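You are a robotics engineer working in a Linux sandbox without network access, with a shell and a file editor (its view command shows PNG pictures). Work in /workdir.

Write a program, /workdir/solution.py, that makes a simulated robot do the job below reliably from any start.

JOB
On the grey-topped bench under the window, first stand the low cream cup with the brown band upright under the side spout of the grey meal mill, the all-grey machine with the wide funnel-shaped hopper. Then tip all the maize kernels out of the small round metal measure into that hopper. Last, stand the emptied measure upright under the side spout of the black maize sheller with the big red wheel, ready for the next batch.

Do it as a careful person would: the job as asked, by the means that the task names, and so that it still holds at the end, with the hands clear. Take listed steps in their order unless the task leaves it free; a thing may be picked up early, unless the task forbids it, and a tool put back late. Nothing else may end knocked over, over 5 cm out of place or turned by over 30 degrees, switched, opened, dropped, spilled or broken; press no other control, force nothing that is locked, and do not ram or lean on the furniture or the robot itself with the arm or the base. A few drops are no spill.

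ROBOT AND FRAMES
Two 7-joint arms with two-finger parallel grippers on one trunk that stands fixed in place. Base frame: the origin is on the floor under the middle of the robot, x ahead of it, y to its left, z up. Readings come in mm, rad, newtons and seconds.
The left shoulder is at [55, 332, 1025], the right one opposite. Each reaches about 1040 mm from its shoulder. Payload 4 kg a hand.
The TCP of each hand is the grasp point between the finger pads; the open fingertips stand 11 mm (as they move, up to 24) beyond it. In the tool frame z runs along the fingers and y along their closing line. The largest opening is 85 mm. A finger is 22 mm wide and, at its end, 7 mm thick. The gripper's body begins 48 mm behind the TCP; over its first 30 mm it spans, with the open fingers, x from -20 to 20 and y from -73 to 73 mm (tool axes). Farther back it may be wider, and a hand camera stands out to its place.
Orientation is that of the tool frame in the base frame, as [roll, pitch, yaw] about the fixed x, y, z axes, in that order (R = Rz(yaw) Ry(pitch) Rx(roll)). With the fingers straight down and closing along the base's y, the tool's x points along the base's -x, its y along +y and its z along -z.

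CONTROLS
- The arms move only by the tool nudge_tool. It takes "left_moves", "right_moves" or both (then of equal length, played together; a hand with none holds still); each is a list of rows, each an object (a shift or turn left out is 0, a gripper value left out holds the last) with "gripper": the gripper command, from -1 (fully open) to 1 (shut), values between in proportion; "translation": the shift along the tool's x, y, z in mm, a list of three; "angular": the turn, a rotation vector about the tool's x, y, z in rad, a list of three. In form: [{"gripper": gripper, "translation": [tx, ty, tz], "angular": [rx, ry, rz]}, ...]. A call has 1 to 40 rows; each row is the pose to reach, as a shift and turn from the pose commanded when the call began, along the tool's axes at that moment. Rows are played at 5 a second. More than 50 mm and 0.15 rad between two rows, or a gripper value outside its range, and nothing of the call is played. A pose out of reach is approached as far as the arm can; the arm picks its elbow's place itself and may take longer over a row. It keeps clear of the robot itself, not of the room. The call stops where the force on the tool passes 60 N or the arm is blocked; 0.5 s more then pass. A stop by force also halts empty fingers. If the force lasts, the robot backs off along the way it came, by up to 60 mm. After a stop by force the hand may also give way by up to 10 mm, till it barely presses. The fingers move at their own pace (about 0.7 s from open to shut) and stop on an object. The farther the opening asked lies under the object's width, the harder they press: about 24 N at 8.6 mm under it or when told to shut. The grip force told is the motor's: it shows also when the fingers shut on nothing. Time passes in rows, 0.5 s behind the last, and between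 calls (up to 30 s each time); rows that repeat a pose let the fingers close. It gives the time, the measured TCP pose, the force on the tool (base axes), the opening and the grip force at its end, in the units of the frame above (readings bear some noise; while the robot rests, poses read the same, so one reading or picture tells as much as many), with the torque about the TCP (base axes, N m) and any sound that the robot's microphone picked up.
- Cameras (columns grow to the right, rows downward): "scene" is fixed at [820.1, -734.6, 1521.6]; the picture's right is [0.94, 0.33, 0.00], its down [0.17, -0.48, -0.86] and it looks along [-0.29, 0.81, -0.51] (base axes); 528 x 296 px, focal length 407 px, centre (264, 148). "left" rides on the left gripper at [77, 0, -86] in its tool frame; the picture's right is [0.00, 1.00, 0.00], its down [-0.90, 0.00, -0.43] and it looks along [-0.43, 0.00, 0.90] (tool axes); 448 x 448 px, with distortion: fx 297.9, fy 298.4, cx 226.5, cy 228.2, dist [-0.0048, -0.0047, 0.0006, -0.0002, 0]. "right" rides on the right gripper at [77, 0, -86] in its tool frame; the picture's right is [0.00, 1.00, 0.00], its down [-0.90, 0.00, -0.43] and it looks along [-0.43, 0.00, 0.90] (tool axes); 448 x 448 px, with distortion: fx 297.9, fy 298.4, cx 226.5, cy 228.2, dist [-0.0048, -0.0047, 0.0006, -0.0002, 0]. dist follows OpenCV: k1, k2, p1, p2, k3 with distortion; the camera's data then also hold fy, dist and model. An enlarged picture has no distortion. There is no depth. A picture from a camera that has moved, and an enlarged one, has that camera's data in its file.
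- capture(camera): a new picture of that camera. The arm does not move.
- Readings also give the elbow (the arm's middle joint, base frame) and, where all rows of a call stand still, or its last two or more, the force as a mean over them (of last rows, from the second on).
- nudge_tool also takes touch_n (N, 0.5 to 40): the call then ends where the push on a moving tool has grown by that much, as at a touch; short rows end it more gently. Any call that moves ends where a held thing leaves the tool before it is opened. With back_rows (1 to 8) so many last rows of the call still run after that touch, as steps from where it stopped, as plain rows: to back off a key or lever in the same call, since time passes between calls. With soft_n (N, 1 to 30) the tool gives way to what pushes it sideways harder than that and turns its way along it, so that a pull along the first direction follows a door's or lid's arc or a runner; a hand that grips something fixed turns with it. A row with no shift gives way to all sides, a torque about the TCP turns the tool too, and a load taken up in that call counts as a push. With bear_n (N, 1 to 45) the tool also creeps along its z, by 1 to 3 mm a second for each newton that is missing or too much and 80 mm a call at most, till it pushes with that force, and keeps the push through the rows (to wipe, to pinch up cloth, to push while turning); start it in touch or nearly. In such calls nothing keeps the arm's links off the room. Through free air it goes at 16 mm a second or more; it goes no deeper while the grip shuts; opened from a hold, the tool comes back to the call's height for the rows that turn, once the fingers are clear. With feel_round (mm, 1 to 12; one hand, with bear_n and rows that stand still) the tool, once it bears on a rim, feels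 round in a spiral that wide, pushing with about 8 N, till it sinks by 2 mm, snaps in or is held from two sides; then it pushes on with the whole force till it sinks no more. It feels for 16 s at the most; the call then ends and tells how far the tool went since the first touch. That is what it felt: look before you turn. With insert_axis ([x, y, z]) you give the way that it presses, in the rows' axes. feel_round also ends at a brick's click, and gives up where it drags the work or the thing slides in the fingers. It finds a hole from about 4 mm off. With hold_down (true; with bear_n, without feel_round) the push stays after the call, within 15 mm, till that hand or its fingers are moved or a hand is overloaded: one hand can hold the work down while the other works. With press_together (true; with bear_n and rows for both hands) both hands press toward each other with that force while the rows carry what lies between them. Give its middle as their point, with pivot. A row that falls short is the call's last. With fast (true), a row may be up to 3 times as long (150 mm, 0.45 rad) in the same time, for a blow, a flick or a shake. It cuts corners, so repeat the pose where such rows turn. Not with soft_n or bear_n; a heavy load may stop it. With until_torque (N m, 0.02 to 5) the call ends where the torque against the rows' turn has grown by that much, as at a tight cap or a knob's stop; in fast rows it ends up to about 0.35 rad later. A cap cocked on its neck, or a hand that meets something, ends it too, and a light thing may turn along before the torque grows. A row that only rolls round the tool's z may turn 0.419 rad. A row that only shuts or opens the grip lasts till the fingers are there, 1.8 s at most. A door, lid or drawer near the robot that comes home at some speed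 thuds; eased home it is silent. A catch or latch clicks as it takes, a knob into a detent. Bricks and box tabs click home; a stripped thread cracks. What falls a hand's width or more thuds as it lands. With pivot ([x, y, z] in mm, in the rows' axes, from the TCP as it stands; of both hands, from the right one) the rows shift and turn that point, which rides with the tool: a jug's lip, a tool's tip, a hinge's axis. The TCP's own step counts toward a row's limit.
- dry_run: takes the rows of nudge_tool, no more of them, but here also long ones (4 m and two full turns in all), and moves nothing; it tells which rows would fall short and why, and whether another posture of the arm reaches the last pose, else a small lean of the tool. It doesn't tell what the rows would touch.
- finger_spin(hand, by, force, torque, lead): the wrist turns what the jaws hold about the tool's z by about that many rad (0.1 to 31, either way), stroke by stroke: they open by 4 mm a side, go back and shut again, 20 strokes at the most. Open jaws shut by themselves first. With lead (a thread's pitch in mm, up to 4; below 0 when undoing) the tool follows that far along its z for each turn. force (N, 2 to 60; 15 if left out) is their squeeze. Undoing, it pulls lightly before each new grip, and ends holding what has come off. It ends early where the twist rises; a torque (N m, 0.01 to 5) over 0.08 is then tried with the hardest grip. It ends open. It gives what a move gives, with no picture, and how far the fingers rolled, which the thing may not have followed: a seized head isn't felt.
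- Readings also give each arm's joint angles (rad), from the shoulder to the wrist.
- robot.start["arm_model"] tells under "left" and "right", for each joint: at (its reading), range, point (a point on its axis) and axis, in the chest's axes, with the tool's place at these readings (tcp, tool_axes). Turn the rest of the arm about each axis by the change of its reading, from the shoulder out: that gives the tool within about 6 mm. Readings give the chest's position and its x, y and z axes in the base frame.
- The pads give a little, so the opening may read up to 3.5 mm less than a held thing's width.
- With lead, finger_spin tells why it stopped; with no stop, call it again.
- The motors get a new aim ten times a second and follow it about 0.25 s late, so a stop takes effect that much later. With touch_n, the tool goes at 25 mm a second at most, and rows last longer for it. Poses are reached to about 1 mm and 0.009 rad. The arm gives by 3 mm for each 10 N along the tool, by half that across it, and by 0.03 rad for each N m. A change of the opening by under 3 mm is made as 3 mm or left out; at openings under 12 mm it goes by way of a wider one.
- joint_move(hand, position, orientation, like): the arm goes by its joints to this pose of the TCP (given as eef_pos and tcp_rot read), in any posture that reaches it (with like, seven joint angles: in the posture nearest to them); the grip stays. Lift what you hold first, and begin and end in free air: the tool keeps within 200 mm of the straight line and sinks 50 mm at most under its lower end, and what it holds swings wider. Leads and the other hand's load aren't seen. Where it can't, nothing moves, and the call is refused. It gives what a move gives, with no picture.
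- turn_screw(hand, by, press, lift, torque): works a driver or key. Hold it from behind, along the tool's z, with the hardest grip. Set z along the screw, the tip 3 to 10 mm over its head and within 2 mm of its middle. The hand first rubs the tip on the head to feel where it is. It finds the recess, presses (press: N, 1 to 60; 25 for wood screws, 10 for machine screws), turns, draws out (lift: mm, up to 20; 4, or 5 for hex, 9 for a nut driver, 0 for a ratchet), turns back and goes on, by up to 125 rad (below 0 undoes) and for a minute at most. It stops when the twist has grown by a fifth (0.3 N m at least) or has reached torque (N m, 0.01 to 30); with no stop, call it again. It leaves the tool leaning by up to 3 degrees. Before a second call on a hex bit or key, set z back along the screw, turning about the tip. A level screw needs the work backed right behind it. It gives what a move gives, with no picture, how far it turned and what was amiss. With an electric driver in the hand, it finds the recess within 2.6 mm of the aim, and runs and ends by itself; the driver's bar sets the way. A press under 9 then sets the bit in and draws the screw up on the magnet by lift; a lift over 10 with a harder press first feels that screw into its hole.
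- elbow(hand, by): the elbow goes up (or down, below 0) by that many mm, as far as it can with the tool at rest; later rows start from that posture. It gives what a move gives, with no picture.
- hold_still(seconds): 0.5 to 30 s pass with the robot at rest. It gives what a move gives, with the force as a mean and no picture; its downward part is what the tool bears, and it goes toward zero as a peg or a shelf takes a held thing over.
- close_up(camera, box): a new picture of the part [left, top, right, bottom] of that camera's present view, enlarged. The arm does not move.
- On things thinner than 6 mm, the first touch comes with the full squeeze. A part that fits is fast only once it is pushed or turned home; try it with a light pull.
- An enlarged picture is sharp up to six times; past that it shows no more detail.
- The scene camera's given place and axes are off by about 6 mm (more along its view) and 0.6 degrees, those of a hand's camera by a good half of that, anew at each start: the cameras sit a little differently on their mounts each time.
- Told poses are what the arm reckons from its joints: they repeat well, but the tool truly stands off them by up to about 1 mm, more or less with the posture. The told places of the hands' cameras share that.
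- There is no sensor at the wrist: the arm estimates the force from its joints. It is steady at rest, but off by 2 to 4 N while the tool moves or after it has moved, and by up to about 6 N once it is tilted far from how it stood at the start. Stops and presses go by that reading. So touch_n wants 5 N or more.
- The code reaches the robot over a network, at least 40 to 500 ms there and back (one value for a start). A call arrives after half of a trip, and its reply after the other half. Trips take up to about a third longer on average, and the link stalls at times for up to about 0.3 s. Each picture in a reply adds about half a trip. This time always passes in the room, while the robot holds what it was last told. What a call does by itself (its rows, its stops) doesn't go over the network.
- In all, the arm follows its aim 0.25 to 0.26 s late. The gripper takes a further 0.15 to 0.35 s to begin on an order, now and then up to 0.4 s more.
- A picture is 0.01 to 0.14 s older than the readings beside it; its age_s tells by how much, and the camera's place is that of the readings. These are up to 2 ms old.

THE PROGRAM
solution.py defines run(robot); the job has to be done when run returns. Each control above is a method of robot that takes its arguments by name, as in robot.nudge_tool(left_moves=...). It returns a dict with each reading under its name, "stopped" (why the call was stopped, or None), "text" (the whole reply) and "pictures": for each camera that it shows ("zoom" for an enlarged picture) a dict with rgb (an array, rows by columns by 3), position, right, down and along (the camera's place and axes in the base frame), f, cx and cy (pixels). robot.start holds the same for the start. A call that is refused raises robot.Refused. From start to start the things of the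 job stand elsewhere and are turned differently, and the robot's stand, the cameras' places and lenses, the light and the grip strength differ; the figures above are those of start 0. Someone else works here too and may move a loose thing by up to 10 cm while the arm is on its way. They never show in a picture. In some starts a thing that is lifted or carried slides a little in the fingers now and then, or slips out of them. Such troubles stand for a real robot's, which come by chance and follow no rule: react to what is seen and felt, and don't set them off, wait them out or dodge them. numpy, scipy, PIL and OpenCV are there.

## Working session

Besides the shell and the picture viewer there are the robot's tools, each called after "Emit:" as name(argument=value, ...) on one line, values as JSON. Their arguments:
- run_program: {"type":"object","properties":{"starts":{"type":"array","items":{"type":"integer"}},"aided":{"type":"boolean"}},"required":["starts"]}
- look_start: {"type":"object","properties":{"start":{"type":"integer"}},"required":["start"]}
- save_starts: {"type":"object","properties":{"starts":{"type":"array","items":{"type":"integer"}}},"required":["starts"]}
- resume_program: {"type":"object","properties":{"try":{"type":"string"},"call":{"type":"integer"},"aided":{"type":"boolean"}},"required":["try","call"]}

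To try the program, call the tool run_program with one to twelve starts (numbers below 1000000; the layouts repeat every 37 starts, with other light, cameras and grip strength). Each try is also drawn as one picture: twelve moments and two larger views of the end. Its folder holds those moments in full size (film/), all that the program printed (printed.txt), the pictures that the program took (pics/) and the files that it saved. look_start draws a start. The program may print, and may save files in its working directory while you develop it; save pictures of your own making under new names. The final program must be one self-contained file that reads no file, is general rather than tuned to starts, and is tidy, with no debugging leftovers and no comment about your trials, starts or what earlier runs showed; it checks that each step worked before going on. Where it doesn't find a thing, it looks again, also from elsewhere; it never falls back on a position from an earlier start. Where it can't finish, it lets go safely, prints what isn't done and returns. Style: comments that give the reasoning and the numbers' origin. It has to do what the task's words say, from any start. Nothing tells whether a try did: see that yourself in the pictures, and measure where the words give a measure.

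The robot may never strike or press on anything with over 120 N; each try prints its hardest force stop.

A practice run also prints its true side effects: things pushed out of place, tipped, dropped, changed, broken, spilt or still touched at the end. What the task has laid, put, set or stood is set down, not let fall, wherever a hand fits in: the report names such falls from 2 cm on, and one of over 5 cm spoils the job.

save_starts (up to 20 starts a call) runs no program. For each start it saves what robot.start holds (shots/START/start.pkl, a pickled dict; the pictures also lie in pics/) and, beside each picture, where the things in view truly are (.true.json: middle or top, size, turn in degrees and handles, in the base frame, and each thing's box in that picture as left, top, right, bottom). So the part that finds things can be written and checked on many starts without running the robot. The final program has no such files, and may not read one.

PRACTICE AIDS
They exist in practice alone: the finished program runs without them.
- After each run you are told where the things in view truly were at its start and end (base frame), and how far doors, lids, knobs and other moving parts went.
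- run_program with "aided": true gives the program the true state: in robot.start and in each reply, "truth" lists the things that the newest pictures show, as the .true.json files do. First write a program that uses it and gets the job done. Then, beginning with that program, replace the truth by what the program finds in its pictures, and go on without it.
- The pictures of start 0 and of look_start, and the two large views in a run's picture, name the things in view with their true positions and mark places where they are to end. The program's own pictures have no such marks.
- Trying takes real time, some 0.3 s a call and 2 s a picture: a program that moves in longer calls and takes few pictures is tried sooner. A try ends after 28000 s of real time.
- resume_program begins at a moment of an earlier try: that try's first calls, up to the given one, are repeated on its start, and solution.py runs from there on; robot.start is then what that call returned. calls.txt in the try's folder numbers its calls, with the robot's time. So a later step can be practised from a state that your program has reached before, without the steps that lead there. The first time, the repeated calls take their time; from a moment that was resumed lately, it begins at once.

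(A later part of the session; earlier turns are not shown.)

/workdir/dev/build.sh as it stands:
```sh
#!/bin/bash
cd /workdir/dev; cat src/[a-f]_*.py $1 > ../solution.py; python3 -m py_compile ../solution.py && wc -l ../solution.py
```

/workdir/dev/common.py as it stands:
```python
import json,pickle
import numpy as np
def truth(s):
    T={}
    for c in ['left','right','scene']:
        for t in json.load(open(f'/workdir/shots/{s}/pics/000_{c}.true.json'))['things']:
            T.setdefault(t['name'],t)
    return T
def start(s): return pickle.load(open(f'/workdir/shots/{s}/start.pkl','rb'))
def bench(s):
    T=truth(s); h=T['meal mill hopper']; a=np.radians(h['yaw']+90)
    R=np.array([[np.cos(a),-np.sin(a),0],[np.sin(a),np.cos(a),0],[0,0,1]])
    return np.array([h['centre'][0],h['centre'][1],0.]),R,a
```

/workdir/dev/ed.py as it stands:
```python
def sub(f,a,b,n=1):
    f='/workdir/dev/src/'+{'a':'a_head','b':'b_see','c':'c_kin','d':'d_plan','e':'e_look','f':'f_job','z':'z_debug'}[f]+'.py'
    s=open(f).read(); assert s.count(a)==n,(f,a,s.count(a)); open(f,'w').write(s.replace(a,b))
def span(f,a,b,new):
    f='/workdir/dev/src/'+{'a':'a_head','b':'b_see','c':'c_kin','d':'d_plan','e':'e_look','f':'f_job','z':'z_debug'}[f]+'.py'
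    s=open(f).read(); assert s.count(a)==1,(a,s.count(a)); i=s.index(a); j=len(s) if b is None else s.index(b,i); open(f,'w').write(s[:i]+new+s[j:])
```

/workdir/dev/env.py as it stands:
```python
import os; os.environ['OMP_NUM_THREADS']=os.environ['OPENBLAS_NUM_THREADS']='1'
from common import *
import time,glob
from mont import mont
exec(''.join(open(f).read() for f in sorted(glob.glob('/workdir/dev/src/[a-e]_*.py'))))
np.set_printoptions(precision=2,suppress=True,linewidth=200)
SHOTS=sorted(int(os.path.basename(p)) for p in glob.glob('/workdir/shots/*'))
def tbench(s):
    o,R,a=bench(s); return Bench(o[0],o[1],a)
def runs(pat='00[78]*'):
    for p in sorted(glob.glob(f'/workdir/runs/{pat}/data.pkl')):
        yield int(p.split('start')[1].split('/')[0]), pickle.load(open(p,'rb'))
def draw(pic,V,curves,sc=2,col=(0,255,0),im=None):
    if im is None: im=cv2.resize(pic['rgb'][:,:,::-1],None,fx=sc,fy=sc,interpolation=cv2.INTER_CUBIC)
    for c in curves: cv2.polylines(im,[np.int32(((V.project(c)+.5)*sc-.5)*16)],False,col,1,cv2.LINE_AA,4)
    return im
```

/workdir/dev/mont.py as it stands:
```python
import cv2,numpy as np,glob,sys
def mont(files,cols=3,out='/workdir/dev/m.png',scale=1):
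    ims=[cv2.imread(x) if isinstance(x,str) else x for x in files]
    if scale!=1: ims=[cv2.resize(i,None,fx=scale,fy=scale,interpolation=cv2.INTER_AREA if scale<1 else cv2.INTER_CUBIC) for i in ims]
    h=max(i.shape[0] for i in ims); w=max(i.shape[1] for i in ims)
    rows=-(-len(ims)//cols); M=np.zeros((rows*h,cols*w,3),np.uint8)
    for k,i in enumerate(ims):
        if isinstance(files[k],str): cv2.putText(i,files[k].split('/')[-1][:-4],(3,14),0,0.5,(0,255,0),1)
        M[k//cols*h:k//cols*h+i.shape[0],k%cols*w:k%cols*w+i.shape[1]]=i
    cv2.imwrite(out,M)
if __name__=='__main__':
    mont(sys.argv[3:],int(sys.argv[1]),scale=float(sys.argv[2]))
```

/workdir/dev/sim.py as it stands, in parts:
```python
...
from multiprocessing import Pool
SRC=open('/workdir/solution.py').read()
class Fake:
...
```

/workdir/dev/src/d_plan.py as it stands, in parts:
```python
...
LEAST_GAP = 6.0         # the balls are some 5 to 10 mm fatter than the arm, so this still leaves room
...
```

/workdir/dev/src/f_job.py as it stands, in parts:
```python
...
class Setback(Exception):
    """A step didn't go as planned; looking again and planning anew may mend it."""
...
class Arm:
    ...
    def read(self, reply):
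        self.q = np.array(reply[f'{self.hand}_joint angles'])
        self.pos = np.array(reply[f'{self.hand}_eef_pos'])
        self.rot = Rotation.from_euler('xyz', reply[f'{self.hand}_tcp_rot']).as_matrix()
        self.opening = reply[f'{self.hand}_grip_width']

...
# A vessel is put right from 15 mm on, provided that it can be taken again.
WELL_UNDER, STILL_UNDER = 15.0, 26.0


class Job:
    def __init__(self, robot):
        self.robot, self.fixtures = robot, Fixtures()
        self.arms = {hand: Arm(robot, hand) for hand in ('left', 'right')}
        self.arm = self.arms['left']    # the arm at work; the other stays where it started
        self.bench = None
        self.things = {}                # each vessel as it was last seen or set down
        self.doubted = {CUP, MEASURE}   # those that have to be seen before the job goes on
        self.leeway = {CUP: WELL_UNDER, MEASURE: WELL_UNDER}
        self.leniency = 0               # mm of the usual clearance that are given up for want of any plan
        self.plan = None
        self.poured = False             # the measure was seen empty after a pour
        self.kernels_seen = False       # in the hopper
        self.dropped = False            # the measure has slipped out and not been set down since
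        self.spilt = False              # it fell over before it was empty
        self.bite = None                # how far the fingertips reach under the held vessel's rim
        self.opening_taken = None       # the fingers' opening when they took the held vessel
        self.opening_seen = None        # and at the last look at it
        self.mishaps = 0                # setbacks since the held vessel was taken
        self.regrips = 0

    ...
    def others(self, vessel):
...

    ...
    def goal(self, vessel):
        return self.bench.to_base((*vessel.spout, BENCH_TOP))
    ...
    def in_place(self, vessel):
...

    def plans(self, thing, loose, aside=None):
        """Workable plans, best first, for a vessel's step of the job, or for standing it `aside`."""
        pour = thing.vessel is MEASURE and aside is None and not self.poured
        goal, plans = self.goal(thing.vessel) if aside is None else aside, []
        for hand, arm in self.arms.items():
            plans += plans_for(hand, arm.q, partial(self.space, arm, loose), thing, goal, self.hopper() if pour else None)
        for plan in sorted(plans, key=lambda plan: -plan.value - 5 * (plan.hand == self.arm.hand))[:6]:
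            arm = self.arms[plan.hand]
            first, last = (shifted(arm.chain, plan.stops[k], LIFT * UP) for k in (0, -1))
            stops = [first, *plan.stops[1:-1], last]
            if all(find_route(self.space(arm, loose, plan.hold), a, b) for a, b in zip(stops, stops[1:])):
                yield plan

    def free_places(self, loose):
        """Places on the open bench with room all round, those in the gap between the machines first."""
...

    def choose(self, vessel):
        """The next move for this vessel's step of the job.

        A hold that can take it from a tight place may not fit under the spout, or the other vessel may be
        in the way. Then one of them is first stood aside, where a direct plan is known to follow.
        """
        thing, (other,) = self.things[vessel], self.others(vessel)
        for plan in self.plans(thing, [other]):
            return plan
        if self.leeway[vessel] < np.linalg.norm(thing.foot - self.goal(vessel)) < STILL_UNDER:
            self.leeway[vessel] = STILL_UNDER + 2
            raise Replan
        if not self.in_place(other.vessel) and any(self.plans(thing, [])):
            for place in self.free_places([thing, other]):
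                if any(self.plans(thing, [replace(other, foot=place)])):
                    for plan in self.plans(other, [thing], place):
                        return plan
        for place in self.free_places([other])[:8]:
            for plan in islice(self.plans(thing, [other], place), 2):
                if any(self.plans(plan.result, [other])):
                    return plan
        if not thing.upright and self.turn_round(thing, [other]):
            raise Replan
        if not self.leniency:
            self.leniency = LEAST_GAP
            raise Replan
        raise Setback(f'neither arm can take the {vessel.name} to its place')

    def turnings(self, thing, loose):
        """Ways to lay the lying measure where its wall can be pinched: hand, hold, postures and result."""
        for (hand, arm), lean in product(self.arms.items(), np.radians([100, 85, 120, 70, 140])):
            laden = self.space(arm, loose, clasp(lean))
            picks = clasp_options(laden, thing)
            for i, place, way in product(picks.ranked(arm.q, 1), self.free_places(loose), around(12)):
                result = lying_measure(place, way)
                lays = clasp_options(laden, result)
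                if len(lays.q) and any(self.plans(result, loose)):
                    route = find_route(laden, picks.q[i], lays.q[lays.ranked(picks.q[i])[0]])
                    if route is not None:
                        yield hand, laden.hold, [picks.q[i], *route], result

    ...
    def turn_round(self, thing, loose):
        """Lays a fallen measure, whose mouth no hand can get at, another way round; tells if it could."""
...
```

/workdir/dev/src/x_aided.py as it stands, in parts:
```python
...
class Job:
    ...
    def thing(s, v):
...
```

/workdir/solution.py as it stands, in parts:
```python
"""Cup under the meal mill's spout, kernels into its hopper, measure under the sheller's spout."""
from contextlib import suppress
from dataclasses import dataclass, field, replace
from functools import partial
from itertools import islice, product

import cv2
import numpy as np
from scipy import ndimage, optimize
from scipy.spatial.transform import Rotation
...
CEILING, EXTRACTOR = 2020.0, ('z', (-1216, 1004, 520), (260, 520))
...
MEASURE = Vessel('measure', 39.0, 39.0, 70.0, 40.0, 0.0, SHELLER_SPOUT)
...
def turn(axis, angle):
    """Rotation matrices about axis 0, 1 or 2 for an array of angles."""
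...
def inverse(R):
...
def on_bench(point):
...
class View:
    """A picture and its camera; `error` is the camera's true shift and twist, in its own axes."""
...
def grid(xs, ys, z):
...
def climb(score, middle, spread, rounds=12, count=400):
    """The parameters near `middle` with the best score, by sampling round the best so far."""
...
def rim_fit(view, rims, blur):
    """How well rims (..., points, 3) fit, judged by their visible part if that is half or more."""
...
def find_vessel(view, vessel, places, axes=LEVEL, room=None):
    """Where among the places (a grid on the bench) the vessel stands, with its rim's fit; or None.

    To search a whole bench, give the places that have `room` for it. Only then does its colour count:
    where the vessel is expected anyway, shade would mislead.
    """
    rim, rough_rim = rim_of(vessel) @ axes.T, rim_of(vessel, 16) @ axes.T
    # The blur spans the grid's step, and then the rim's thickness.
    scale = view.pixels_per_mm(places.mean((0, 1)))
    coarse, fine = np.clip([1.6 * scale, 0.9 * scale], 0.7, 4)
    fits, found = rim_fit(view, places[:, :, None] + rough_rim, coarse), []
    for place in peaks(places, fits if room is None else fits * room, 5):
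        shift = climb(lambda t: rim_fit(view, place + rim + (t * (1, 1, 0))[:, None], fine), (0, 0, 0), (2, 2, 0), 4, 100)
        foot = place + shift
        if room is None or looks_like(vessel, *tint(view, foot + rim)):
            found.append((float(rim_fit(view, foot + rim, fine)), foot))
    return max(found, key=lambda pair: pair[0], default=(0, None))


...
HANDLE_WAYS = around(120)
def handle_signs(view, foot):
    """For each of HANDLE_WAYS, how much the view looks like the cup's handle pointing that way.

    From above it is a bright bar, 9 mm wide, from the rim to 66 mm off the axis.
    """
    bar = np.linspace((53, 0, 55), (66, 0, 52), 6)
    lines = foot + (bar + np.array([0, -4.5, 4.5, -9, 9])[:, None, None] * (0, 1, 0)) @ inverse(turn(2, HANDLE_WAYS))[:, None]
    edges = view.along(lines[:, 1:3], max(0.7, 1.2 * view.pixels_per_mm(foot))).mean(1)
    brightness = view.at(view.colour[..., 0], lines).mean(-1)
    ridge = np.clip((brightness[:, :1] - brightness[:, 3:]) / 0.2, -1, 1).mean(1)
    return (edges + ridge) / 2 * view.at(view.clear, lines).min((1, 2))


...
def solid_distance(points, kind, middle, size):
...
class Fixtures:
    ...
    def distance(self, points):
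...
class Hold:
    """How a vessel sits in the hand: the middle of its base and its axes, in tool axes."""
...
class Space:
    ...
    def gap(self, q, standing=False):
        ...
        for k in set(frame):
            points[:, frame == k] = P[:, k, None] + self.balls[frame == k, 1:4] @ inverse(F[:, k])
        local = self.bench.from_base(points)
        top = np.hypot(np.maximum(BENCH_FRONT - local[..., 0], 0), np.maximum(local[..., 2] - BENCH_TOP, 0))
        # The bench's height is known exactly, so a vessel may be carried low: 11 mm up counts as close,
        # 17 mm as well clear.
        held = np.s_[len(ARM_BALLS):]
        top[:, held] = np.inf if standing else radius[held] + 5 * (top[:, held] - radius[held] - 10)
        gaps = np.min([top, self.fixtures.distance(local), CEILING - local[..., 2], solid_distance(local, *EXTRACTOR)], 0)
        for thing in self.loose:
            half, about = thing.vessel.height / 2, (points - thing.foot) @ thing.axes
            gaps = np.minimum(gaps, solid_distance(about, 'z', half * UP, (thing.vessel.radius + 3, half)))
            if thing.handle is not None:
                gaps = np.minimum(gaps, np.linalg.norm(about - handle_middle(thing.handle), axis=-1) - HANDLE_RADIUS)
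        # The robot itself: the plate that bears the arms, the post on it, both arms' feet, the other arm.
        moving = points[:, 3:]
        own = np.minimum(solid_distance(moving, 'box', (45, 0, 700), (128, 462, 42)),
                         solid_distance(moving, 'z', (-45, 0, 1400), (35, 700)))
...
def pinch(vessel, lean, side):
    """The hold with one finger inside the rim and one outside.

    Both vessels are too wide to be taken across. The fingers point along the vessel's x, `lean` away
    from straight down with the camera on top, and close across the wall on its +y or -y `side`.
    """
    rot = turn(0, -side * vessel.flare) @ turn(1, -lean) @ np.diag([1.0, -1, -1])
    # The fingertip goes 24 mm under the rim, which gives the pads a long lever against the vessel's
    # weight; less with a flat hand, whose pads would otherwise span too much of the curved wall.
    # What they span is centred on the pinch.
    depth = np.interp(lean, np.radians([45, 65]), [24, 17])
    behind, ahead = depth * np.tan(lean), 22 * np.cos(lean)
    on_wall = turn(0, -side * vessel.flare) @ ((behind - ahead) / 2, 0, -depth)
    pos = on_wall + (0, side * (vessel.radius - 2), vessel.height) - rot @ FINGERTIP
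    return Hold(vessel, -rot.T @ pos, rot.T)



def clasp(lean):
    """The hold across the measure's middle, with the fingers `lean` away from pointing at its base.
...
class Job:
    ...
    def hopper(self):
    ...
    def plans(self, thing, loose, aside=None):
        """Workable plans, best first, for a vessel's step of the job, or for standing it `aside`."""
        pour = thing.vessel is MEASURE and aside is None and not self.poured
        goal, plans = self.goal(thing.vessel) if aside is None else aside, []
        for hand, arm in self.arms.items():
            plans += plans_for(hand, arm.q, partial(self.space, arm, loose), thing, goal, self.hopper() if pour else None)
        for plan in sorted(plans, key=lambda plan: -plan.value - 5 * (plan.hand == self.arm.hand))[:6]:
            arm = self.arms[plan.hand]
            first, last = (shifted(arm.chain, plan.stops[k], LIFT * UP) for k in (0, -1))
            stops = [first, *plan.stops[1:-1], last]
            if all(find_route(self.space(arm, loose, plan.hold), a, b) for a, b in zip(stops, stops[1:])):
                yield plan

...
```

```bash
cd /workdir/dev; python3 - <<'E'
from ed import *
s=open('src/f_job.py').read()
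a=s.index("    def choose(self, vessel):"); b=s.index("    def turnings(self")
s=s[:a]+'''    def detour(self, thing, other, least):
        """A plan that stands one of the vessels aside, so that a direct plan for `thing` can follow; or None."""
        if not self.in_place(other.vessel) and any(self.plans(thing, [], least)):
            for place in self.free_places([thing, other]):
                if any(self.plans(thing, [replace(other, foot=place)], least)):
                    for plan in self.plans(other, [thing], least, place):
                        return plan
        for place in self.free_places([other])[:8]:
            for plan in islice(self.plans(thing, [other], least, place), 2):
                if any(self.plans(plan.result, [other], least)):
                    return plan
        return None

    def choose(self, vessel):
        """The next move for this vessel's step of the job.

        A hold that can take it from a tight place may not fit under the spout, or the other vessel may be
        in the way. Two roomy moves are also safer than a single tight one; that is tried once for each vessel.
        """
        thing, (other,) = self.things[vessel], self.others(vessel)
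        plan = next(self.plans(thing, [other]), None)
        if plan is not None and plan.value < TIGHT and vessel not in self.detoured:
            self.detoured.add(vessel)
            plan = self.detour(thing, other, ROOMY) or plan
        if plan is None and self.leeway[vessel] < np.linalg.norm(thing.foot - self.goal(vessel)) < STILL_UNDER:
            self.leeway[vessel] = STILL_UNDER + 2
            raise Replan
        plan = plan or self.detour(thing, other, ROOMY) or self.detour(thing, other, -np.inf)
        if plan is not None:
            return plan
        if not thing.upright and self.turn_round(thing, [other]):
            raise Replan
        if not self.leniency:
            self.leniency = LEAST_GAP
            raise Replan
        raise Setback(f'neither arm can take the {vessel.name} to its place')

'''+s[b:]
open('src/f_job.py','w').write(s)
sub('f',"def plans(self, thing, loose, aside=None):","def plans(self, thing, loose, least=-np.inf, aside=None):")
sub('f','''"""Workable plans, best first, for a vessel's step of the job, or for standing it `aside`."""''','''"""Workable plans worth over `least`, best first, for a vessel's step of the job or to stand it `aside`."""''')
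sub('f',"        for plan in sorted(plans, key=lambda plan: -plan.value - 5 * (plan.hand == self.arm.hand))[:6]:","        plans = [plan for plan in plans if plan.value > least]\n        for plan in sorted(plans, key=lambda plan: -plan.value - 5 * (plan.hand == self.arm.hand))[:6]:")
sub('f',"WELL_UNDER, STILL_UNDER = 15.0, 26.0\n","WELL_UNDER, STILL_UNDER = 15.0, 26.0\nTIGHT, ROOMY = 15.0, 25.0       # values of plans: a firm hold with 18 mm of room at both ends is worth about 45\n")
sub('f',"        self.leniency = 0               # mm","        self.detoured = set()           # those for which a way round a tight plan has been sought\n        self.leniency = 0               # mm")
E
./build.sh src/z_debug.py; time python3 sim.py 7 20 23 24 29 0 16 1
```

```text
1744 ../solution.py
7  cpu36 T225 z[320, 367] l 22 to [170, 125] 52; l 57 45; meas l 48 52
20  cpu53 T252 z[279, 367] r 70 0; meas r 56 54
23  cpu41 T291 z[195, 367] r 57 to [235, 60] 35; r 57 30; meas r 56 58
24  cpu33 T301 z[157, 367] l 36 to [170, 60] 49; r 57 43; meas l 70 29
29  cpu63 T318 z[367, 371] meas r 35 to [170, -5] 49; l 57 37; meas r 56 61
0  cpu34 T226 z[315, 367] l 57 43; meas l 20 to [170, 125] 52; meas l 48 60
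16  cpu31 T295 z[269, 367] r 63 38; meas l 20 to [170, 125] 40; meas l 56 59
1  cpu25 T225 z[280, 367] l 49 23; meas l 20 to [170, 125] 48; meas l 56 58
real	2m52.156s
user	5m25.824s
sys	0m0.626s
```

```bash
cd /workdir/dev; ./build.sh; python3 -m pyflakes ../solution.py 2>&1 | head; awk 'length>120{print FILENAME":"FNR": "length}' src/[a-f]_*.py; python3 - <<'E'
import ast,re,collections
s=open('/workdir/solution.py').read(); t=ast.parse(s)
names=collections.Counter(re.findall(r'[A-Za-z_]\w*',re.sub(r'#.*','',s)))
for n in ast.walk(t):
    if isinstance(n,(ast.FunctionDef,ast.ClassDef)) and names[n.name]<2: print('unused',n.name)
    if isinstance(n,ast.Name) and isinstance(n.ctx,ast.Store) and names[n.id]<2: print('unused var',n.id,n.lineno)
    if isinstance(n,ast.alias) and names[n.asname or n.name]<2: print('unused import',n.name)
    if isinstance(n,ast.Attribute) and isinstance(n.ctx,ast.Store) and names[n.attr]<2: print('unused attr',n.attr)
    if isinstance(n,ast.FunctionDef):
        body=collections.Counter(x.id for x in ast.walk(n) if isinstance(x,ast.Name) and isinstance(x.ctx,ast.Load))
        for a in n.args.args:
            if a.arg!='self' and not body[a.arg]: print('unused arg',n.name,a.arg)
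        for x in ast.walk(n):
            if isinstance(x,ast.Name) and isinstance(x.ctx,ast.Store) and not body[x.id] and x.id!='_': print('unused local',n.name,x.id)
print([i+1 for i,l in enumerate(s.split('\n')) if l!=l.rstrip()], [m.start() for m in re.finditer(r'\n{4,}',s)])
E
```

```text
1696 ../solution.py
python3.13: No module named pyflakes
src/b_see.py:213: 122
src/b_see.py:292: 126
src/c_kin.py:224: 122
src/f_job.py:332: 122
unused import optimize
[] [36346]
```

```bash
cd /workdir/runs; for d in $(grep -l -i "slipped out" */printed.txt | xargs -n1 dirname); do echo "$d: $(grep -i 'slipped out' $d/printed.txt | cut -c1-50 | tr '\n' ' ') | $(grep -h '> 0.[0-9] z' $d/dbg.txt $d/printed.txt 2>/dev/null| tr -s ' ' | tr '\n' ';') | $(tail -1 $d/printed.txt | cut -c1-50)"; done; ls -d 01[4-9]_* 02[0-5]_* | wc -l
```

```text
012_start13: Setback: the cup has slipped out of the fingers.  |  | The job is done.
014_start29: Setback: the measure has slipped out of the finger  |  247 w 9.2 > 0.0 z 61; | The job is done.
015_start24: Setback: the measure has slipped out of the finger Setback: the measure has slipped out of the finger  |  236 w 8.7 > 0.0 z 59; 314 w 9.3 > 0.0 z 6; | The job is done.
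019_start236: Setback: the measure has slipped out of the finger  |  82 w 9.2 > 0.0 z 185; | The job is done.
019_start241: Setback: the measure has slipped out of the finger  |  102 w 8.8 > 0.0 z 91; | The job is done.
020_start257: Setback: the measure has slipped out of the finger  |  151 w 6.0 > 0.0 z 244; | Not done: tip the kernels into the hopper; stand t
021_start4: Setback: the measure has slipped out of the finger Setback: the measure has slipped out of the finger  |  128 w 2.7 > 0.0 z 70; 189 w 2.7 > 0.0 z 49; | The job is done.
024_start346: Setback: the cup has slipped out of the fingers.  |  64 w 7.6 > 0.0 z 106; | The job is done.
025_start390: Setback: the measure has slipped out of the finger  |  191 w 9.6 > 0.0 z 113; | The job is done.
66
```

```bash
cd /workdir/dev; python3 - <<'E'
from ed import *
sub('a',"from scipy import ndimage, optimize","from scipy import ndimage")
sub('a','''"""Cup under the meal mill's spout, kernels into its hopper, measure under the sheller's spout."""
''','''"""Cup under the meal mill's spout, kernels into its hopper, measure under the sheller's spout.

The scene camera finds the machines roughly; a hand's camera then measures them and finds both vessels.
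Each vessel is pinched by its wall, carried upright along a planned way, and set down by touch. `run` always
does the first step that isn't known to be done, so a vessel that is moved or slips out is simply taken again.
"""
''')
sub('b',"""        shift = climb(lambda t: rim_fit(view, place + rim + (t * (1, 1, 0))[:, None], fine), (0, 0, 0), (2, 2, 0), 4, 100)
        foot = place + shift
""","""        foot = climb(lambda feet: rim_fit(view, feet[:, None] + rim, fine), place, (2, 2, 0), 4, 100)
""")
sub('b',"""    lines = foot + (bar + np.array([0, -4.5, 4.5, -9, 9])[:, None, None] * (0, 1, 0)) @ inverse(turn(2, HANDLE_WAYS))[:, None]
""","""    beside = np.array([0, -4.5, 4.5, -9, 9])[:, None, None] * (0, 1, 0)     # its middle, its edges, the bench
    lines = foot + (bar + beside) @ inverse(turn(2, HANDLE_WAYS))[:, None]
""")
sub('c',"""        gaps = np.min([top, self.fixtures.distance(local), CEILING - local[..., 2], solid_distance(local, *EXTRACTOR)], 0)
""","""        room = np.minimum(CEILING - local[..., 2], solid_distance(local, *EXTRACTOR))
        gaps = np.minimum(np.minimum(top, room), self.fixtures.distance(local))
""")
sub('c',"    return Hold(vessel, -rot.T @ pos, rot.T)\n\n\n\n","    return Hold(vessel, -rot.T @ pos, rot.T)\n\n\n")
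sub('f',"""        pour = thing.vessel is MEASURE and aside is None and not self.poured
""","""        hopper = self.hopper() if thing.vessel is MEASURE and aside is None and not self.poured else None
""")
sub('f',"thing, goal, self.hopper() if pour else None)","thing, goal, hopper)")
E
./build.sh; awk 'length>120{print FILENAME":"FNR": "length}' ../solution.py; grep -n -i -E "trial|start [0-9]|runs? |earlier|practice|debug|truth|pickle|open\(" ../solution.py; python3 - <<'E'
from env import *
# the climb keeps z exactly when its spread is zero
s=0; st=start(s); b=tbench(s); V=View(st['pictures']['scene']); T=truth(s)
print(find_vessel(V,MEASURE,on_bench(T['maize measure']['centre'])+grid(np.arange(-21,22,3.),np.arange(-21,22,3.),0.)),T['maize measure']['centre'])
E
```

```text
1701 ../solution.py
146:# circle over the picture and asking how well the picture's edges run along it.
219:        """How well edges run along curves (..., points, 3): 1 if all the way, about 0 in clutter."""
951:# Kernels begin to run at about 75 degrees; from there the steps are small, so that they trickle.
1246:    def look_at(self, targets, distances, slant, earlier):
1247:        """A picture of the targets, taken from another place and with another turn than the earlier ones."""
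1255:        for picture in earlier:
1672:    # A plain run takes five or six rounds; the limits only end one that gets nowhere.
(0.650540828704834, array([739.5 , 437.87, 800.  ])) [739.0, 434.0, 835.0]
```

```bash
cd /workdir/dev; ./build.sh src/z_debug.py; python3 sim.py -m -s 4 14 22 27 33 9; ./build.sh; rm -rf src_bak4; cp -r src src_bak4; tail -3 ../solution.py
```

```text
1749 ../solution.py
4  cpu21 T206 z[33, 367] r 57 45; SLIP cup [246.  27. 800.]; Setback: the cup has slipped out of the fingers.; r 57 51; meas r 56 65; MOVED measure [ 96. 153. 800.]; Setback: the measure is no longer where it stood.; meas r 56 65
14  cpu18 T235 z[27, 367] r 57 53; MOVED cup [110.  60. 800.]; Setback: the cup is no longer where it stood.; r 57 55; meas r 56 63; SLIP measure [317. 118. 800.]; Setback: the measure has slipped out of the fingers.; meas r 56 60
22  cpu22 T241 z[142, 367] l 57 47; MOVED measure [168. 107. 800.]; SLIP cup [-109. -133.  800.]; Setback: the cup has slipped out of the fingers.; l 57 53; meas l 56 60
27  cpu22 T208 z[96, 367] r 49 35; MOVED cup [ 93. 237. 800.]; Setback: the cup is no longer where it stood.; r 49 33; SLIP cup [  52. -111.  800.]; Setback: the cup has slipped out of the fingers.; r 57 55; meas r 56 68
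33  cpu28 T252 z[168, 367] l 57 41; SLIP cup [ -73. -149.  800.]; Setback: the cup has slipped out of the fingers.; l 57 53; meas l 56 67; MOVED measure [174. 370. 800.]; Setback: the measure is no longer where it stood.; meas l 56 58
9  cpu21 T251 z[37, 367] l 57 42; MOVED cup [ 86. 192. 800.]; Setback: the cup is no longer where it stood.; l 57 45; SLIP cup [-238.  -77.  800.]; Setback: the cup has slipped out of the fingers.; l 57 51; meas l 56 65
1701 ../solution.py
        print('Both vessels are in place and the measure is empty, but no kernels were seen in the hopper.')
    elif not job.spilt:
        print('The job is done.')
```

Emit:
run_program(starts=[421,422,424,425,426,428,429,432,433,434,436,437])

```text
start 421: the program ran to its end; ended at 326 s after 177 calls; force stops 0; side effects: none; picture: runs/028_start421/film.png
truly, at the start (base frame, mm): cider cup middle [663.0, -511.0, 829.0], turned 113.0 degrees; meal mill cup spot top [412.0, -508.0, 800.0], turned -135.0 degrees; maize measure middle [803.0, -565.0, 835.0], turned 141.0 degrees; meal mill hopper middle [495.0, -424.0, 1029.0], turned -135.0 degrees; sheller cup spot top [672.0, -247.0, 800.0], turned -135.0 degrees; sausage filler crank middle [197.0, -550.0, 862.0], turned to 0.0 degrees (shut 0.0, open 360.0)
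truly, at the end (base frame, mm): cider cup middle [402.0, -497.0, 829.0], turned 138.0 degrees; maize measure middle [682.0, -243.0, 835.0], turned -140.0 degrees; meal mill hopper middle [495.0, -424.0, 1029.0], turned -135.0 degrees; sausage filler crank middle [197.0, -550.0, 862.0], turned to 0.0 degrees (shut 0.0, open 360.0)
truly, parts that move: sausage filler crank turns from 0 (shut) to 360 (open) degrees: 0 at the start, 0 to 0 on the way, 0 at the end; meal mill crank turns from 0 (shut) to 360 (open) degrees: 0 at the start, 0 to 0 on the way, 0 at the end; sheller crank turns from 0 (shut) to 360 (open) degrees: -0 at the start, -0 to -0 on the way, -0 at the end
Setback: the measure has slipped out of the fingers.
Setback: the measure has slipped out of the fingers.
The job is done.

start 422: the program ran to its end; ended at 197 s after 107 calls; force stops 0; side effects: none; picture: runs/028_start422/film.png
truly, at the start (base frame, mm): cider cup middle [777.0, -484.0, 829.0], turned 174.0 degrees; meal mill cup spot top [482.0, -437.0, 800.0], turned -135.0 degrees; maize measure middle [817.0, -315.0, 835.0], turned -89.0 degrees; meal mill hopper middle [566.0, -354.0, 1029.0], turned -135.0 degrees; sheller cup spot top [742.0, -177.0, 800.0], turned -135.0 degrees; meal mill crank middle [491.0, -279.0, 875.0], turned to 0.0 degrees (shut 0.0, open 360.0); sausage filler crank middle [267.0, -479.0, 862.0], turned to 0.0 degrees (shut 0.0, open 360.0)
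truly, at the end (base frame, mm): cider cup middle [472.0, -443.0, 829.0], turned -150.0 degrees; meal mill cup spot top [482.0, -437.0, 800.0], turned -135.0 degrees; maize measure middle [742.0, -177.0, 835.0], turned -133.0 degrees; meal mill hopper middle [566.0, -354.0, 1029.0], turned -135.0 degrees; sheller cup spot top [742.0, -177.0, 800.0], turned -135.0 degrees; meal mill crank middle [491.0, -279.0, 875.0], turned to 0.0 degrees (shut 0.0, open 360.0); sausage filler crank middle [267.0, -479.0, 862.0], turned to 0.0 degrees (shut 0.0, open 360.0)
truly, parts that move: meal mill crank turns from 0 (shut) to 360 (open) degrees: 0 at the start, 0 to 0 on the way, 0 at the end; sausage filler crank turns from 0 (shut) to 360 (open) degrees: 0 at the start, 0 to 0 on the way, 0 at the end; sheller crank turns from 0 (shut) to 360 (open) degrees: -0 at the start, -0 to -0 on the way, -0 at the end
The job is done.

start 424: the program ran to its end; ended at 816 s after 369 calls; force stops 0; side effects: none; picture: runs/028_start424/film.png
truly, at the start (base frame, mm): cider cup middle [772.0, 29.0, 829.0], turned -25.0 degrees; meal mill cup spot top [650.0, -268.0, 800.0], turned -90.0 degrees; maize measure middle [940.0, 42.0, 835.0], turned 142.0 degrees; meal mill hopper middle [650.0, -150.0, 1029.0], turned -90.0 degrees; sheller cup spot top [650.0, 100.0, 800.0], turned -90.0 degrees; sheller crank middle [588.0, 240.0, 945.0], turned to -0.0 degrees (shut 0.0, open 360.0); sausage filler crank middle [528.0, -450.0, 862.0], turned to 0.0 degrees (shut 0.0, open 360.0); meal mill crank middle [545.0, -150.0, 875.0], turned to 0.0 degrees (shut 0.0, open 360.0)
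truly, at the end (base frame, mm): cider cup middle [656.0, -278.0, 829.0], turned -51.0 degrees; meal mill cup spot top [650.0, -268.0, 800.0], turned -90.0 degrees; maize measure middle [652.0, 100.0, 835.0], turned -158.0 degrees; meal mill hopper middle [650.0, -150.0, 1029.0], turned -90.0 degrees; sheller crank middle [588.0, 240.0, 945.0], turned to -0.0 degrees (shut 0.0, open 360.0); sausage filler crank middle [528.0, -450.0, 862.0], turned to 0.0 degrees (shut 0.0, open 360.0); meal mill crank middle [545.0, -150.0, 875.0], turned to 0.0 degrees (shut 0.0, open 360.0)
truly, parts that move: sheller crank turns from 0 (shut) to 360 (open) degrees: -0 at the start, -0 to -0 on the way, -0 at the end; sausage filler crank turns from 0 (shut) to 360 (open) degrees: 0 at the start, 0 to 0 on the way, 0 at the end; meal mill crank turns from 0 (shut) to 360 (open) degrees: 0 at the start, 0 to 0 on the way, 0 at the end; separator milk cock turns from 0 (shut) to 30 (open) degrees: -0 at the start, -0 to -0 on the way, -0 at the end; separator crank turns from 0 (shut) to 360 (open) degrees: 0 at the start, 0 to 0 on the way, 0 at the end
Setback: the measure has slipped out of the fingers.
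Setback: neither arm can take the measure to its place.
Setback: neither arm can take the measure to its place.
Setback: neither arm can take the measure to its place.
Setback: neither arm can take the measure to its place.
Setback: neither arm can take the measure to its place.
Setback: neither arm can take the measure to its place.
Setback: neither arm can take the measure to its place.
Setback: neither arm can take the measure to its place.
The job is done.

start 425: the program ran to its end; ended at 200 s after 135 calls; force stops 0; side effects: none; picture: runs/028_start425/film.png
truly, at the start (base frame, mm): cider cup middle [829.0, -546.0, 829.0], turned -119.0 degrees; meal mill cup spot top [482.0, -437.0, 800.0], turned -135.0 degrees; maize measure middle [827.0, -293.0, 835.0], turned -111.0 degrees; meal mill hopper middle [566.0, -354.0, 1029.0], turned -135.0 degrees; sheller cup spot top [742.0, -177.0, 800.0], turned -135.0 degrees; meal mill crank middle [491.0, -279.0, 875.0], turned to 0.0 degrees (shut 0.0, open 360.0); sausage filler crank middle [267.0, -479.0, 862.0], turned to 0.0 degrees (shut 0.0, open 360.0)
truly, at the end (base frame, mm): cider cup middle [491.0, -444.0, 829.0], turned -51.0 degrees; meal mill cup spot top [482.0, -437.0, 800.0], turned -135.0 degrees; maize measure middle [746.0, -170.0, 835.0], turned -112.0 degrees; meal mill hopper middle [566.0, -354.0, 1029.0], turned -135.0 degrees; meal mill crank middle [491.0, -279.0, 875.0], turned to 0.0 degrees (shut 0.0, open 360.0); sausage filler crank middle [267.0, -479.0, 862.0], turned to 0.0 degrees (shut 0.0, open 360.0)
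truly, parts that move: meal mill crank turns from 0 (shut) to 360 (open) degrees: 0 at the start, 0 to 0 on the way, 0 at the end; sausage filler crank turns from 0 (shut) to 360 (open) degrees: 0 at the start, 0 to 0 on the way, 0 at the end; sheller crank turns from 0 (shut) to 360 (open) degrees: -0 at the start, -0 to -0 on the way, -0 at the end
Setback: the measure slid in the fingers and was set down again.
The job is done.

start 426: the program ran to its end; ended at 171 s after 110 calls; force stops 0; side effects: none; picture: runs/028_start426/film.png
truly, at the start (base frame, mm): cider cup middle [772.0, -483.0, 829.0], turned 132.0 degrees; meal mill cup spot top [482.0, -437.0, 800.0], turned -135.0 degrees; maize measure middle [833.0, -281.0, 835.0], turned -173.0 degrees; meal mill hopper middle [566.0, -354.0, 1029.0], turned -135.0 degrees; sheller cup spot top [742.0, -177.0, 800.0], turned -135.0 degrees; meal mill crank middle [491.0, -279.0, 875.0], turned to 0.0 degrees (shut 0.0, open 360.0); sausage filler crank middle [267.0, -479.0, 862.0], turned to 0.0 degrees (shut 0.0, open 360.0)
truly, at the end (base frame, mm): cider cup middle [468.0, -431.0, 829.0], turned 166.0 degrees; meal mill cup spot top [482.0, -437.0, 800.0], turned -135.0 degrees; maize measure middle [742.0, -174.0, 835.0], turned 139.0 degrees; meal mill hopper middle [566.0, -354.0, 1029.0], turned -135.0 degrees; meal mill crank middle [491.0, -279.0, 875.0], turned to 0.0 degrees (shut 0.0, open 360.0); sausage filler crank middle [267.0, -479.0, 862.0], turned to 0.0 degrees (shut 0.0, open 360.0)
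truly, parts that move: meal mill crank turns from 0 (shut) to 360 (open) degrees: 0 at the start, 0 to 0 on the way, 0 at the end; sausage filler crank turns from 0 (shut) to 360 (open) degrees: 0 at the start, 0 to 0 on the way, 0 at the end; sheller crank turns from 0 (shut) to 360 (open) degrees: -0 at the start, -0 to -0 on the way, -0 at the end
The job is done.

start 428: the program ran to its end; ended at 193 s after 122 calls; force stops 0; side effects: none; picture: runs/028_start428/film.png
truly, at the start (base frame, mm): cider cup middle [759.0, 96.0, 829.0], turned 18.0 degrees; meal mill cup spot top [650.0, -168.0, 800.0], turned -90.0 degrees; maize measure middle [809.0, 338.0, 835.0], turned -65.0 degrees; meal mill hopper middle [650.0, -50.0, 1029.0], turned -90.0 degrees; sheller cup spot top [650.0, 200.0, 800.0], turned -90.0 degrees; sheller crank middle [588.0, 340.0, 945.0], turned to -0.0 degrees (shut 0.0, open 360.0); sausage filler crank middle [528.0, -350.0, 862.0], turned to 0.0 degrees (shut 0.0, open 360.0); meal mill crank middle [545.0, -50.0, 875.0], turned to 0.0 degrees (shut 0.0, open 360.0)
truly, at the end (base frame, mm): cider cup middle [656.0, -161.0, 829.0], turned 28.0 degrees; meal mill cup spot top [650.0, -168.0, 800.0], turned -90.0 degrees; maize measure middle [648.0, 202.0, 835.0], turned -79.0 degrees; meal mill hopper middle [650.0, -50.0, 1029.0], turned -90.0 degrees; sheller cup spot top [650.0, 200.0, 800.0], turned -90.0 degrees; sheller crank middle [588.0, 340.0, 945.0], turned to -0.0 degrees (shut 0.0, open 360.0); sausage filler crank middle [528.0, -350.0, 862.0], turned to 0.0 degrees (shut 0.0, open 360.0); meal mill crank middle [545.0, -50.0, 875.0], turned to 0.0 degrees (shut 0.0, open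 360.0)
truly, parts that move: sheller crank turns from 0 (shut) to 360 (open) degrees: -0 at the start, -0 to -0 on the way, -0 at the end; sausage filler crank turns from 0 (shut) to 360 (open) degrees: 0 at the start, 0 to 0 on the way, 0 at the end; meal mill crank turns from 0 (shut) to 360 (open) degrees: 0 at the start, 0 to 0 on the way, 0 at the end; separator milk cock turns from 0 (shut) to 30 (open) degrees: -0 at the start, -0 to -0 on the way, -0 at the end
The job is done.

start 429: the program ran to its end; ended at 192 s after 118 calls; force stops 0; side effects: none; picture: runs/028_start429/film.png
truly, at the start (base frame, mm): cider cup middle [548.0, 831.0, 829.0], turned 79.0 degrees; meal mill cup spot top [437.0, 482.0, 800.0], turned -45.0 degrees; maize measure middle [383.0, 717.0, 835.0], turned 53.0 degrees; meal mill hopper middle [354.0, 566.0, 1029.0], turned -45.0 degrees; sheller cup spot top [177.0, 742.0, 800.0], turned -45.0 degrees; sheller crank middle [34.0, 797.0, 945.0], turned to -0.0 degrees (shut 0.0, open 360.0); meal mill crank middle [279.0, 491.0, 875.0], turned to 0.0 degrees (shut 0.0, open 360.0)
truly, at the end (base frame, mm): cider cup middle [437.0, 499.0, 829.0], turned 74.0 degrees; maize measure middle [170.0, 744.0, 835.0], turned 84.0 degrees; meal mill hopper middle [354.0, 566.0, 1029.0], turned -45.0 degrees; sheller cup spot top [177.0, 742.0, 800.0], turned -45.0 degrees; sheller crank middle [34.0, 797.0, 945.0], turned to -0.0 degrees (shut 0.0, open 360.0); meal mill crank middle [279.0, 491.0, 875.0], turned to 0.0 degrees (shut 0.0, open 360.0)
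truly, parts that move: sheller crank turns from 0 (shut) to 360 (open) degrees: -0 at the start, -0 to -0 on the way, -0 at the end; meal mill crank turns from 0 (shut) to 360 (open) degrees: 0 at the start, 0 to 0 on the way, 0 at the end; store second window turns from 0 (shut) to 40 (open) degrees: 0 at the start, 0 to 0 on the way, 0 at the end; store first window turns from 0 (shut) to 40 (open) degrees: 0 at the start, 0 to 0 on the way, 0 at the end; sausage filler crank turns from 0 (shut) to 360 (open) degrees: 0 at the start, 0 to 0 on the way, 0 at the end; egg lamp switch turns from -12 (shut) to 12 (open) degrees: -12 at the start, -12 to -12 on the way, -12 at the end
The job is done.

start 432: the program ran to its end; ended at 197 s after 114 calls; force stops 0; side effects: none; picture: runs/028_start432/film.png
truly, at the start (base frame, mm): cider cup middle [531.0, 626.0, 829.0], turned 5.0 degrees; meal mill cup spot top [578.0, 412.0, 800.0], turned -45.0 degrees; maize measure middle [298.0, 844.0, 835.0], turned 36.0 degrees; meal mill hopper middle [495.0, 495.0, 1029.0], turned -45.0 degrees; sheller cup spot top [318.0, 672.0, 800.0], turned -45.0 degrees; sheller crank middle [175.0, 727.0, 945.0], turned to -0.0 degrees (shut 0.0, open 360.0); meal mill crank middle [420.0, 420.0, 875.0], turned to 0.0 degrees (shut 0.0, open 360.0)
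truly, at the end (base frame, mm): cider cup middle [579.0, 422.0, 829.0], turned 78.0 degrees; maize measure middle [315.0, 671.0, 835.0], turned 51.0 degrees; meal mill hopper middle [495.0, 495.0, 1029.0], turned -45.0 degrees; sheller cup spot top [318.0, 672.0, 800.0], turned -45.0 degrees; sheller crank middle [175.0, 727.0, 945.0], turned to -0.0 degrees (shut 0.0, open 360.0); meal mill crank middle [420.0, 420.0, 875.0], turned to 0.0 degrees (shut 0.0, open 360.0)
truly, parts that move: sheller crank turns from 0 (shut) to 360 (open) degrees: -0 at the start, -0 to -0 on the way, -0 at the end; meal mill crank turns from 0 (shut) to 360 (open) degrees: 0 at the start, 0 to 0 on the way, 0 at the end; sausage filler crank turns from 0 (shut) to 360 (open) degrees: 0 at the start, 0 to 0 on the way, 0 at the end
The job is done.

start 433: the program ran to its end; ended at 221 s after 123 calls; force stops 0; side effects: none; picture: runs/028_start433/film.png
truly, at the start (base frame, mm): cider cup middle [746.0, 71.0, 829.0], turned 167.0 degrees; meal mill cup spot top [650.0, -168.0, 800.0], turned -90.0 degrees; maize measure middle [824.0, 297.0, 835.0], turned -123.0 degrees; meal mill hopper middle [650.0, -50.0, 1029.0], turned -90.0 degrees; sheller cup spot top [650.0, 200.0, 800.0], turned -90.0 degrees; sheller crank middle [588.0, 340.0, 945.0], turned to -0.0 degrees (shut 0.0, open 360.0); sausage filler crank middle [528.0, -350.0, 862.0], turned to 0.0 degrees (shut 0.0, open 360.0); meal mill crank middle [545.0, -50.0, 875.0], turned to 0.0 degrees (shut 0.0, open 360.0)
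truly, at the end (base frame, mm): cider cup middle [637.0, -166.0, 829.0], turned 174.0 degrees; meal mill cup spot top [650.0, -168.0, 800.0], turned -90.0 degrees; maize measure middle [651.0, 204.0, 835.0], turned -121.0 degrees; meal mill hopper middle [650.0, -50.0, 1029.0], turned -90.0 degrees; sheller crank middle [588.0, 340.0, 945.0], turned to -0.0 degrees (shut 0.0, open 360.0); sausage filler crank middle [528.0, -350.0, 862.0], turned to 0.0 degrees (shut 0.0, open 360.0); meal mill crank middle [545.0, -50.0, 875.0], turned to 0.0 degrees (shut 0.0, open 360.0)
truly, parts that move: sheller crank turns from 0 (shut) to 360 (open) degrees: -0 at the start, -0 to -0 on the way, -0 at the end; sausage filler crank turns from 0 (shut) to 360 (open) degrees: 0 at the start, 0 to 0 on the way, 0 at the end; meal mill crank turns from 0 (shut) to 360 (open) degrees: 0 at the start, 0 to 0 on the way, 0 at the end
The job is done.

start 434: the program ran to its end; ended at 188 s after 113 calls; force stops 0; side effects: none; picture: runs/028_start434/film.png
truly, at the start (base frame, mm): cider cup middle [468.0, -837.0, 829.0], turned -3.0 degrees; meal mill cup spot top [82.0, -700.0, 800.0], turned 180.0 degrees; maize measure middle [256.0, -889.0, 835.0], turned 65.0 degrees; meal mill hopper middle [200.0, -700.0, 1029.0], turned 180.0 degrees; sheller cup spot top [450.0, -700.0, 800.0], turned 180.0 degrees; meal mill crank middle [200.0, -595.0, 875.0], turned to 0.0 degrees (shut 0.0, open 360.0); sausage filler crank middle [-100.0, -578.0, 862.0], turned to 0.0 degrees (shut 0.0, open 360.0)
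truly, at the end (base frame, mm): cider cup middle [89.0, -688.0, 829.0], turned 56.0 degrees; meal mill cup spot top [82.0, -700.0, 800.0], turned 180.0 degrees; maize measure middle [460.0, -694.0, 835.0], turned 68.0 degrees; meal mill hopper middle [200.0, -700.0, 1029.0], turned 180.0 degrees; meal mill crank middle [200.0, -595.0, 875.0], turned to 0.0 degrees (shut 0.0, open 360.0); sausage filler crank middle [-100.0, -578.0, 862.0], turned to 0.0 degrees (shut 0.0, open 360.0)
truly, parts that move: meal mill crank turns from 0 (shut) to 360 (open) degrees: 0 at the start, 0 to 0 on the way, 0 at the end; sausage filler crank turns from 0 (shut) to 360 (open) degrees: 0 at the start, 0 to 0 on the way, 0 at the end; sheller crank turns from 0 (shut) to 360 (open) degrees: -0 at the start, -0 to -0 on the way, -0 at the end
The job is done.

start 436: the program ran to its end; ended at 371 s after 205 calls; force stops 0; side effects: none; picture: runs/028_start436/film.png
truly, at the start (base frame, mm): cider cup middle [994.0, 27.0, 829.0], turned -2.0 degrees; meal mill cup spot top [700.0, -218.0, 800.0], turned -90.0 degrees; maize measure middle [811.0, 66.0, 835.0], turned 104.0 degrees; meal mill hopper middle [700.0, -100.0, 1029.0], turned -90.0 degrees; sheller cup spot top [700.0, 150.0, 800.0], turned -90.0 degrees; sheller crank middle [638.0, 290.0, 945.0], turned to -0.0 degrees (shut 0.0, open 360.0); sausage filler crank middle [578.0, -400.0, 862.0], turned to 0.0 degrees (shut 0.0, open 360.0); meal mill crank middle [595.0, -100.0, 875.0], turned to 0.0 degrees (shut 0.0, open 360.0)
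truly, at the end (base frame, mm): cider cup middle [710.0, -218.0, 829.0], turned 7.0 degrees; meal mill cup spot top [700.0, -218.0, 800.0], turned -90.0 degrees; maize measure middle [701.0, 152.0, 835.0], turned 135.0 degrees; meal mill hopper middle [700.0, -100.0, 1029.0], turned -90.0 degrees; sheller crank middle [638.0, 290.0, 945.0], turned to -0.0 degrees (shut 0.0, open 360.0); sausage filler crank middle [578.0, -400.0, 862.0], turned to 0.0 degrees (shut 0.0, open 360.0); meal mill crank middle [595.0, -100.0, 875.0], turned to 0.0 degrees (shut 0.0, open 360.0)
truly, parts that move: sheller crank turns from 0 (shut) to 360 (open) degrees: -0 at the start, -0 to -0 on the way, -0 at the end; sausage filler crank turns from 0 (shut) to 360 (open) degrees: 0 at the start, 0 to 0 on the way, 0 at the end; meal mill crank turns from 0 (shut) to 360 (open) degrees: 0 at the start, 0 to 0 on the way, 0 at the end
The job is done.

start 437: the program ran to its end; ended at 209 s after 110 calls; force stops 0; side effects: none; picture: runs/028_start437/film.png
truly, at the start (base frame, mm): cider cup middle [485.0, 637.0, 829.0], turned 7.0 degrees; meal mill cup spot top [508.0, 412.0, 800.0], turned -45.0 degrees; maize measure middle [252.0, 847.0, 835.0], turned -116.0 degrees; meal mill hopper middle [424.0, 495.0, 1029.0], turned -45.0 degrees; sheller cup spot top [247.0, 672.0, 800.0], turned -45.0 degrees; sheller crank middle [105.0, 727.0, 945.0], turned to -0.0 degrees (shut 0.0, open 360.0); meal mill crank middle [350.0, 420.0, 875.0], turned to 0.0 degrees (shut 0.0, open 360.0)
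truly, at the end (base frame, mm): cider cup middle [518.0, 400.0, 829.0], turned -58.0 degrees; maize measure middle [247.0, 668.0, 835.0], turned -95.0 degrees; meal mill hopper middle [424.0, 495.0, 1029.0], turned -45.0 degrees; sheller cup spot top [247.0, 672.0, 800.0], turned -45.0 degrees; sheller crank middle [105.0, 727.0, 945.0], turned to -0.0 degrees (shut 0.0, open 360.0); meal mill crank middle [350.0, 420.0, 875.0], turned to 0.0 degrees (shut 0.0, open 360.0)
truly, parts that move: sheller crank turns from 0 (shut) to 360 (open) degrees: -0 at the start, -0 to -0 on the way, -0 at the end; meal mill crank turns from 0 (shut) to 360 (open) degrees: 0 at the start, 0 to 0 on the way, 0 at the end; sausage filler crank turns from 0 (shut) to 360 (open) degrees: 0 at the start, 0 to 0 on the way, 0 at the end
The job is done.
```

```bash
cd /workdir/dev; cmp ../solution.py ../runs/028_start424/solution.py && echo same; ls ../runs/028_start424/film ../runs/028_start424/pics | grep png | tr '\n' ' '; echo; cut -c1-150 ../runs/028_start424/calls.txt | sed -n '1,3p'; awk '{print $1,$2,$3,$4,$5,$6}' ../runs/028_start424/calls.txt | grep -i -E "capture" | cut -c1-50 | tr '\n' ';'
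```

```text
same
00_0s.png 01_33s.png 02_64s.png 03_100s.png 04_145s.png 05_181s.png 06_265s.png 07_336s.png 08_468s.png 09_650s.png 10_723s.png 11_816s.png 000_left.png 000_right.png 000_scene.png 001_scene.png 012_left.png 021_left.png 034_left.png 041_left.png 045_left.png 053_left.png 055_left.png 062_left.png 076_left.png 082_left.png 086_left.png 088_left.png 089_left.png 118_left.png 119_left.png 130_left.png 136_left.png 144_left.png 150_left.png 157_left.png 163_left.png 167_left.png 175_left.png 184_left.png 189_left.png 196_left.png 205_left.png 209_left.png 216_left.png 227_left.png 231_left.png 237_left.png 244_left.png 249_left.png 258_left.png 264_left.png 268_left.png 274_left.png 281_left.png 287_left.png 294_left.png 303_left.png 331_left.png 336_left.png 344_left.png 359_right.png 367_right.png 383_right.png 388_right.png 400_right.png 405_right.png 410_right.png 416_right.png 
1 1.7 s capture
2 4.5 s nudge_tool
3 7.7 s joint_move
1 1.7 s capture  ;9 21.3 s capture  ;16 36.9 s capture  ;26 62.4 s capture  ;31 71.1 s capture  ;34 78.7 s capture  ;40 88.5 s capture  ;42 91.8 s capture  ;47 100.1 s capture  ;58 124.9 s capture  ;63 133.0 s capture  ;66 139.7 s capture  ;68 142.7 s capture  ;69 143.3 s capture  ;93 181.7 s capture  ;94 182.4 s capture  ;104 201.4 s capture  ;109 211.8 s capture  ;116 227.3 s capture  ;121 243.2 s capture  ;127 256.0 s capture  ;132 265.4 s capture  ;136 276.5 s capture  ;143 291.7 s capture  ;151 310.4 s capture  ;155 322.7 s capture  ;161 336.5 s capture  ;169 355.0 s capture  ;173 366.4 s capture  ;179 378.9 s capture  ;189 402.7 s capture  ;193 413.9 s capture  ;198 424.0 s capture  ;205 437.4 s capture  ;209 450.0 s capture  ;218 468.4 s capture  ;223 478.5 s capture  ;227 490.4 s capture  ;232 501.1 s capture  ;239 516.9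 s capture  ;244 531.8 s capture  ;251 548.2 s capture  ;259 568.1 s capture  ;284 633.9 s capture  ;289 644.4 s capture  ;296 659.4 s capture  ;310 699.3 s capture  ;318 717.2 s capture  ;333 745.5 s capture  ;338 753.3 s capture  ;349 778.9 s capture  ;354 786.6 s capture  ;359 796.2 s capture  ;364 804.9 s capture  ;
```

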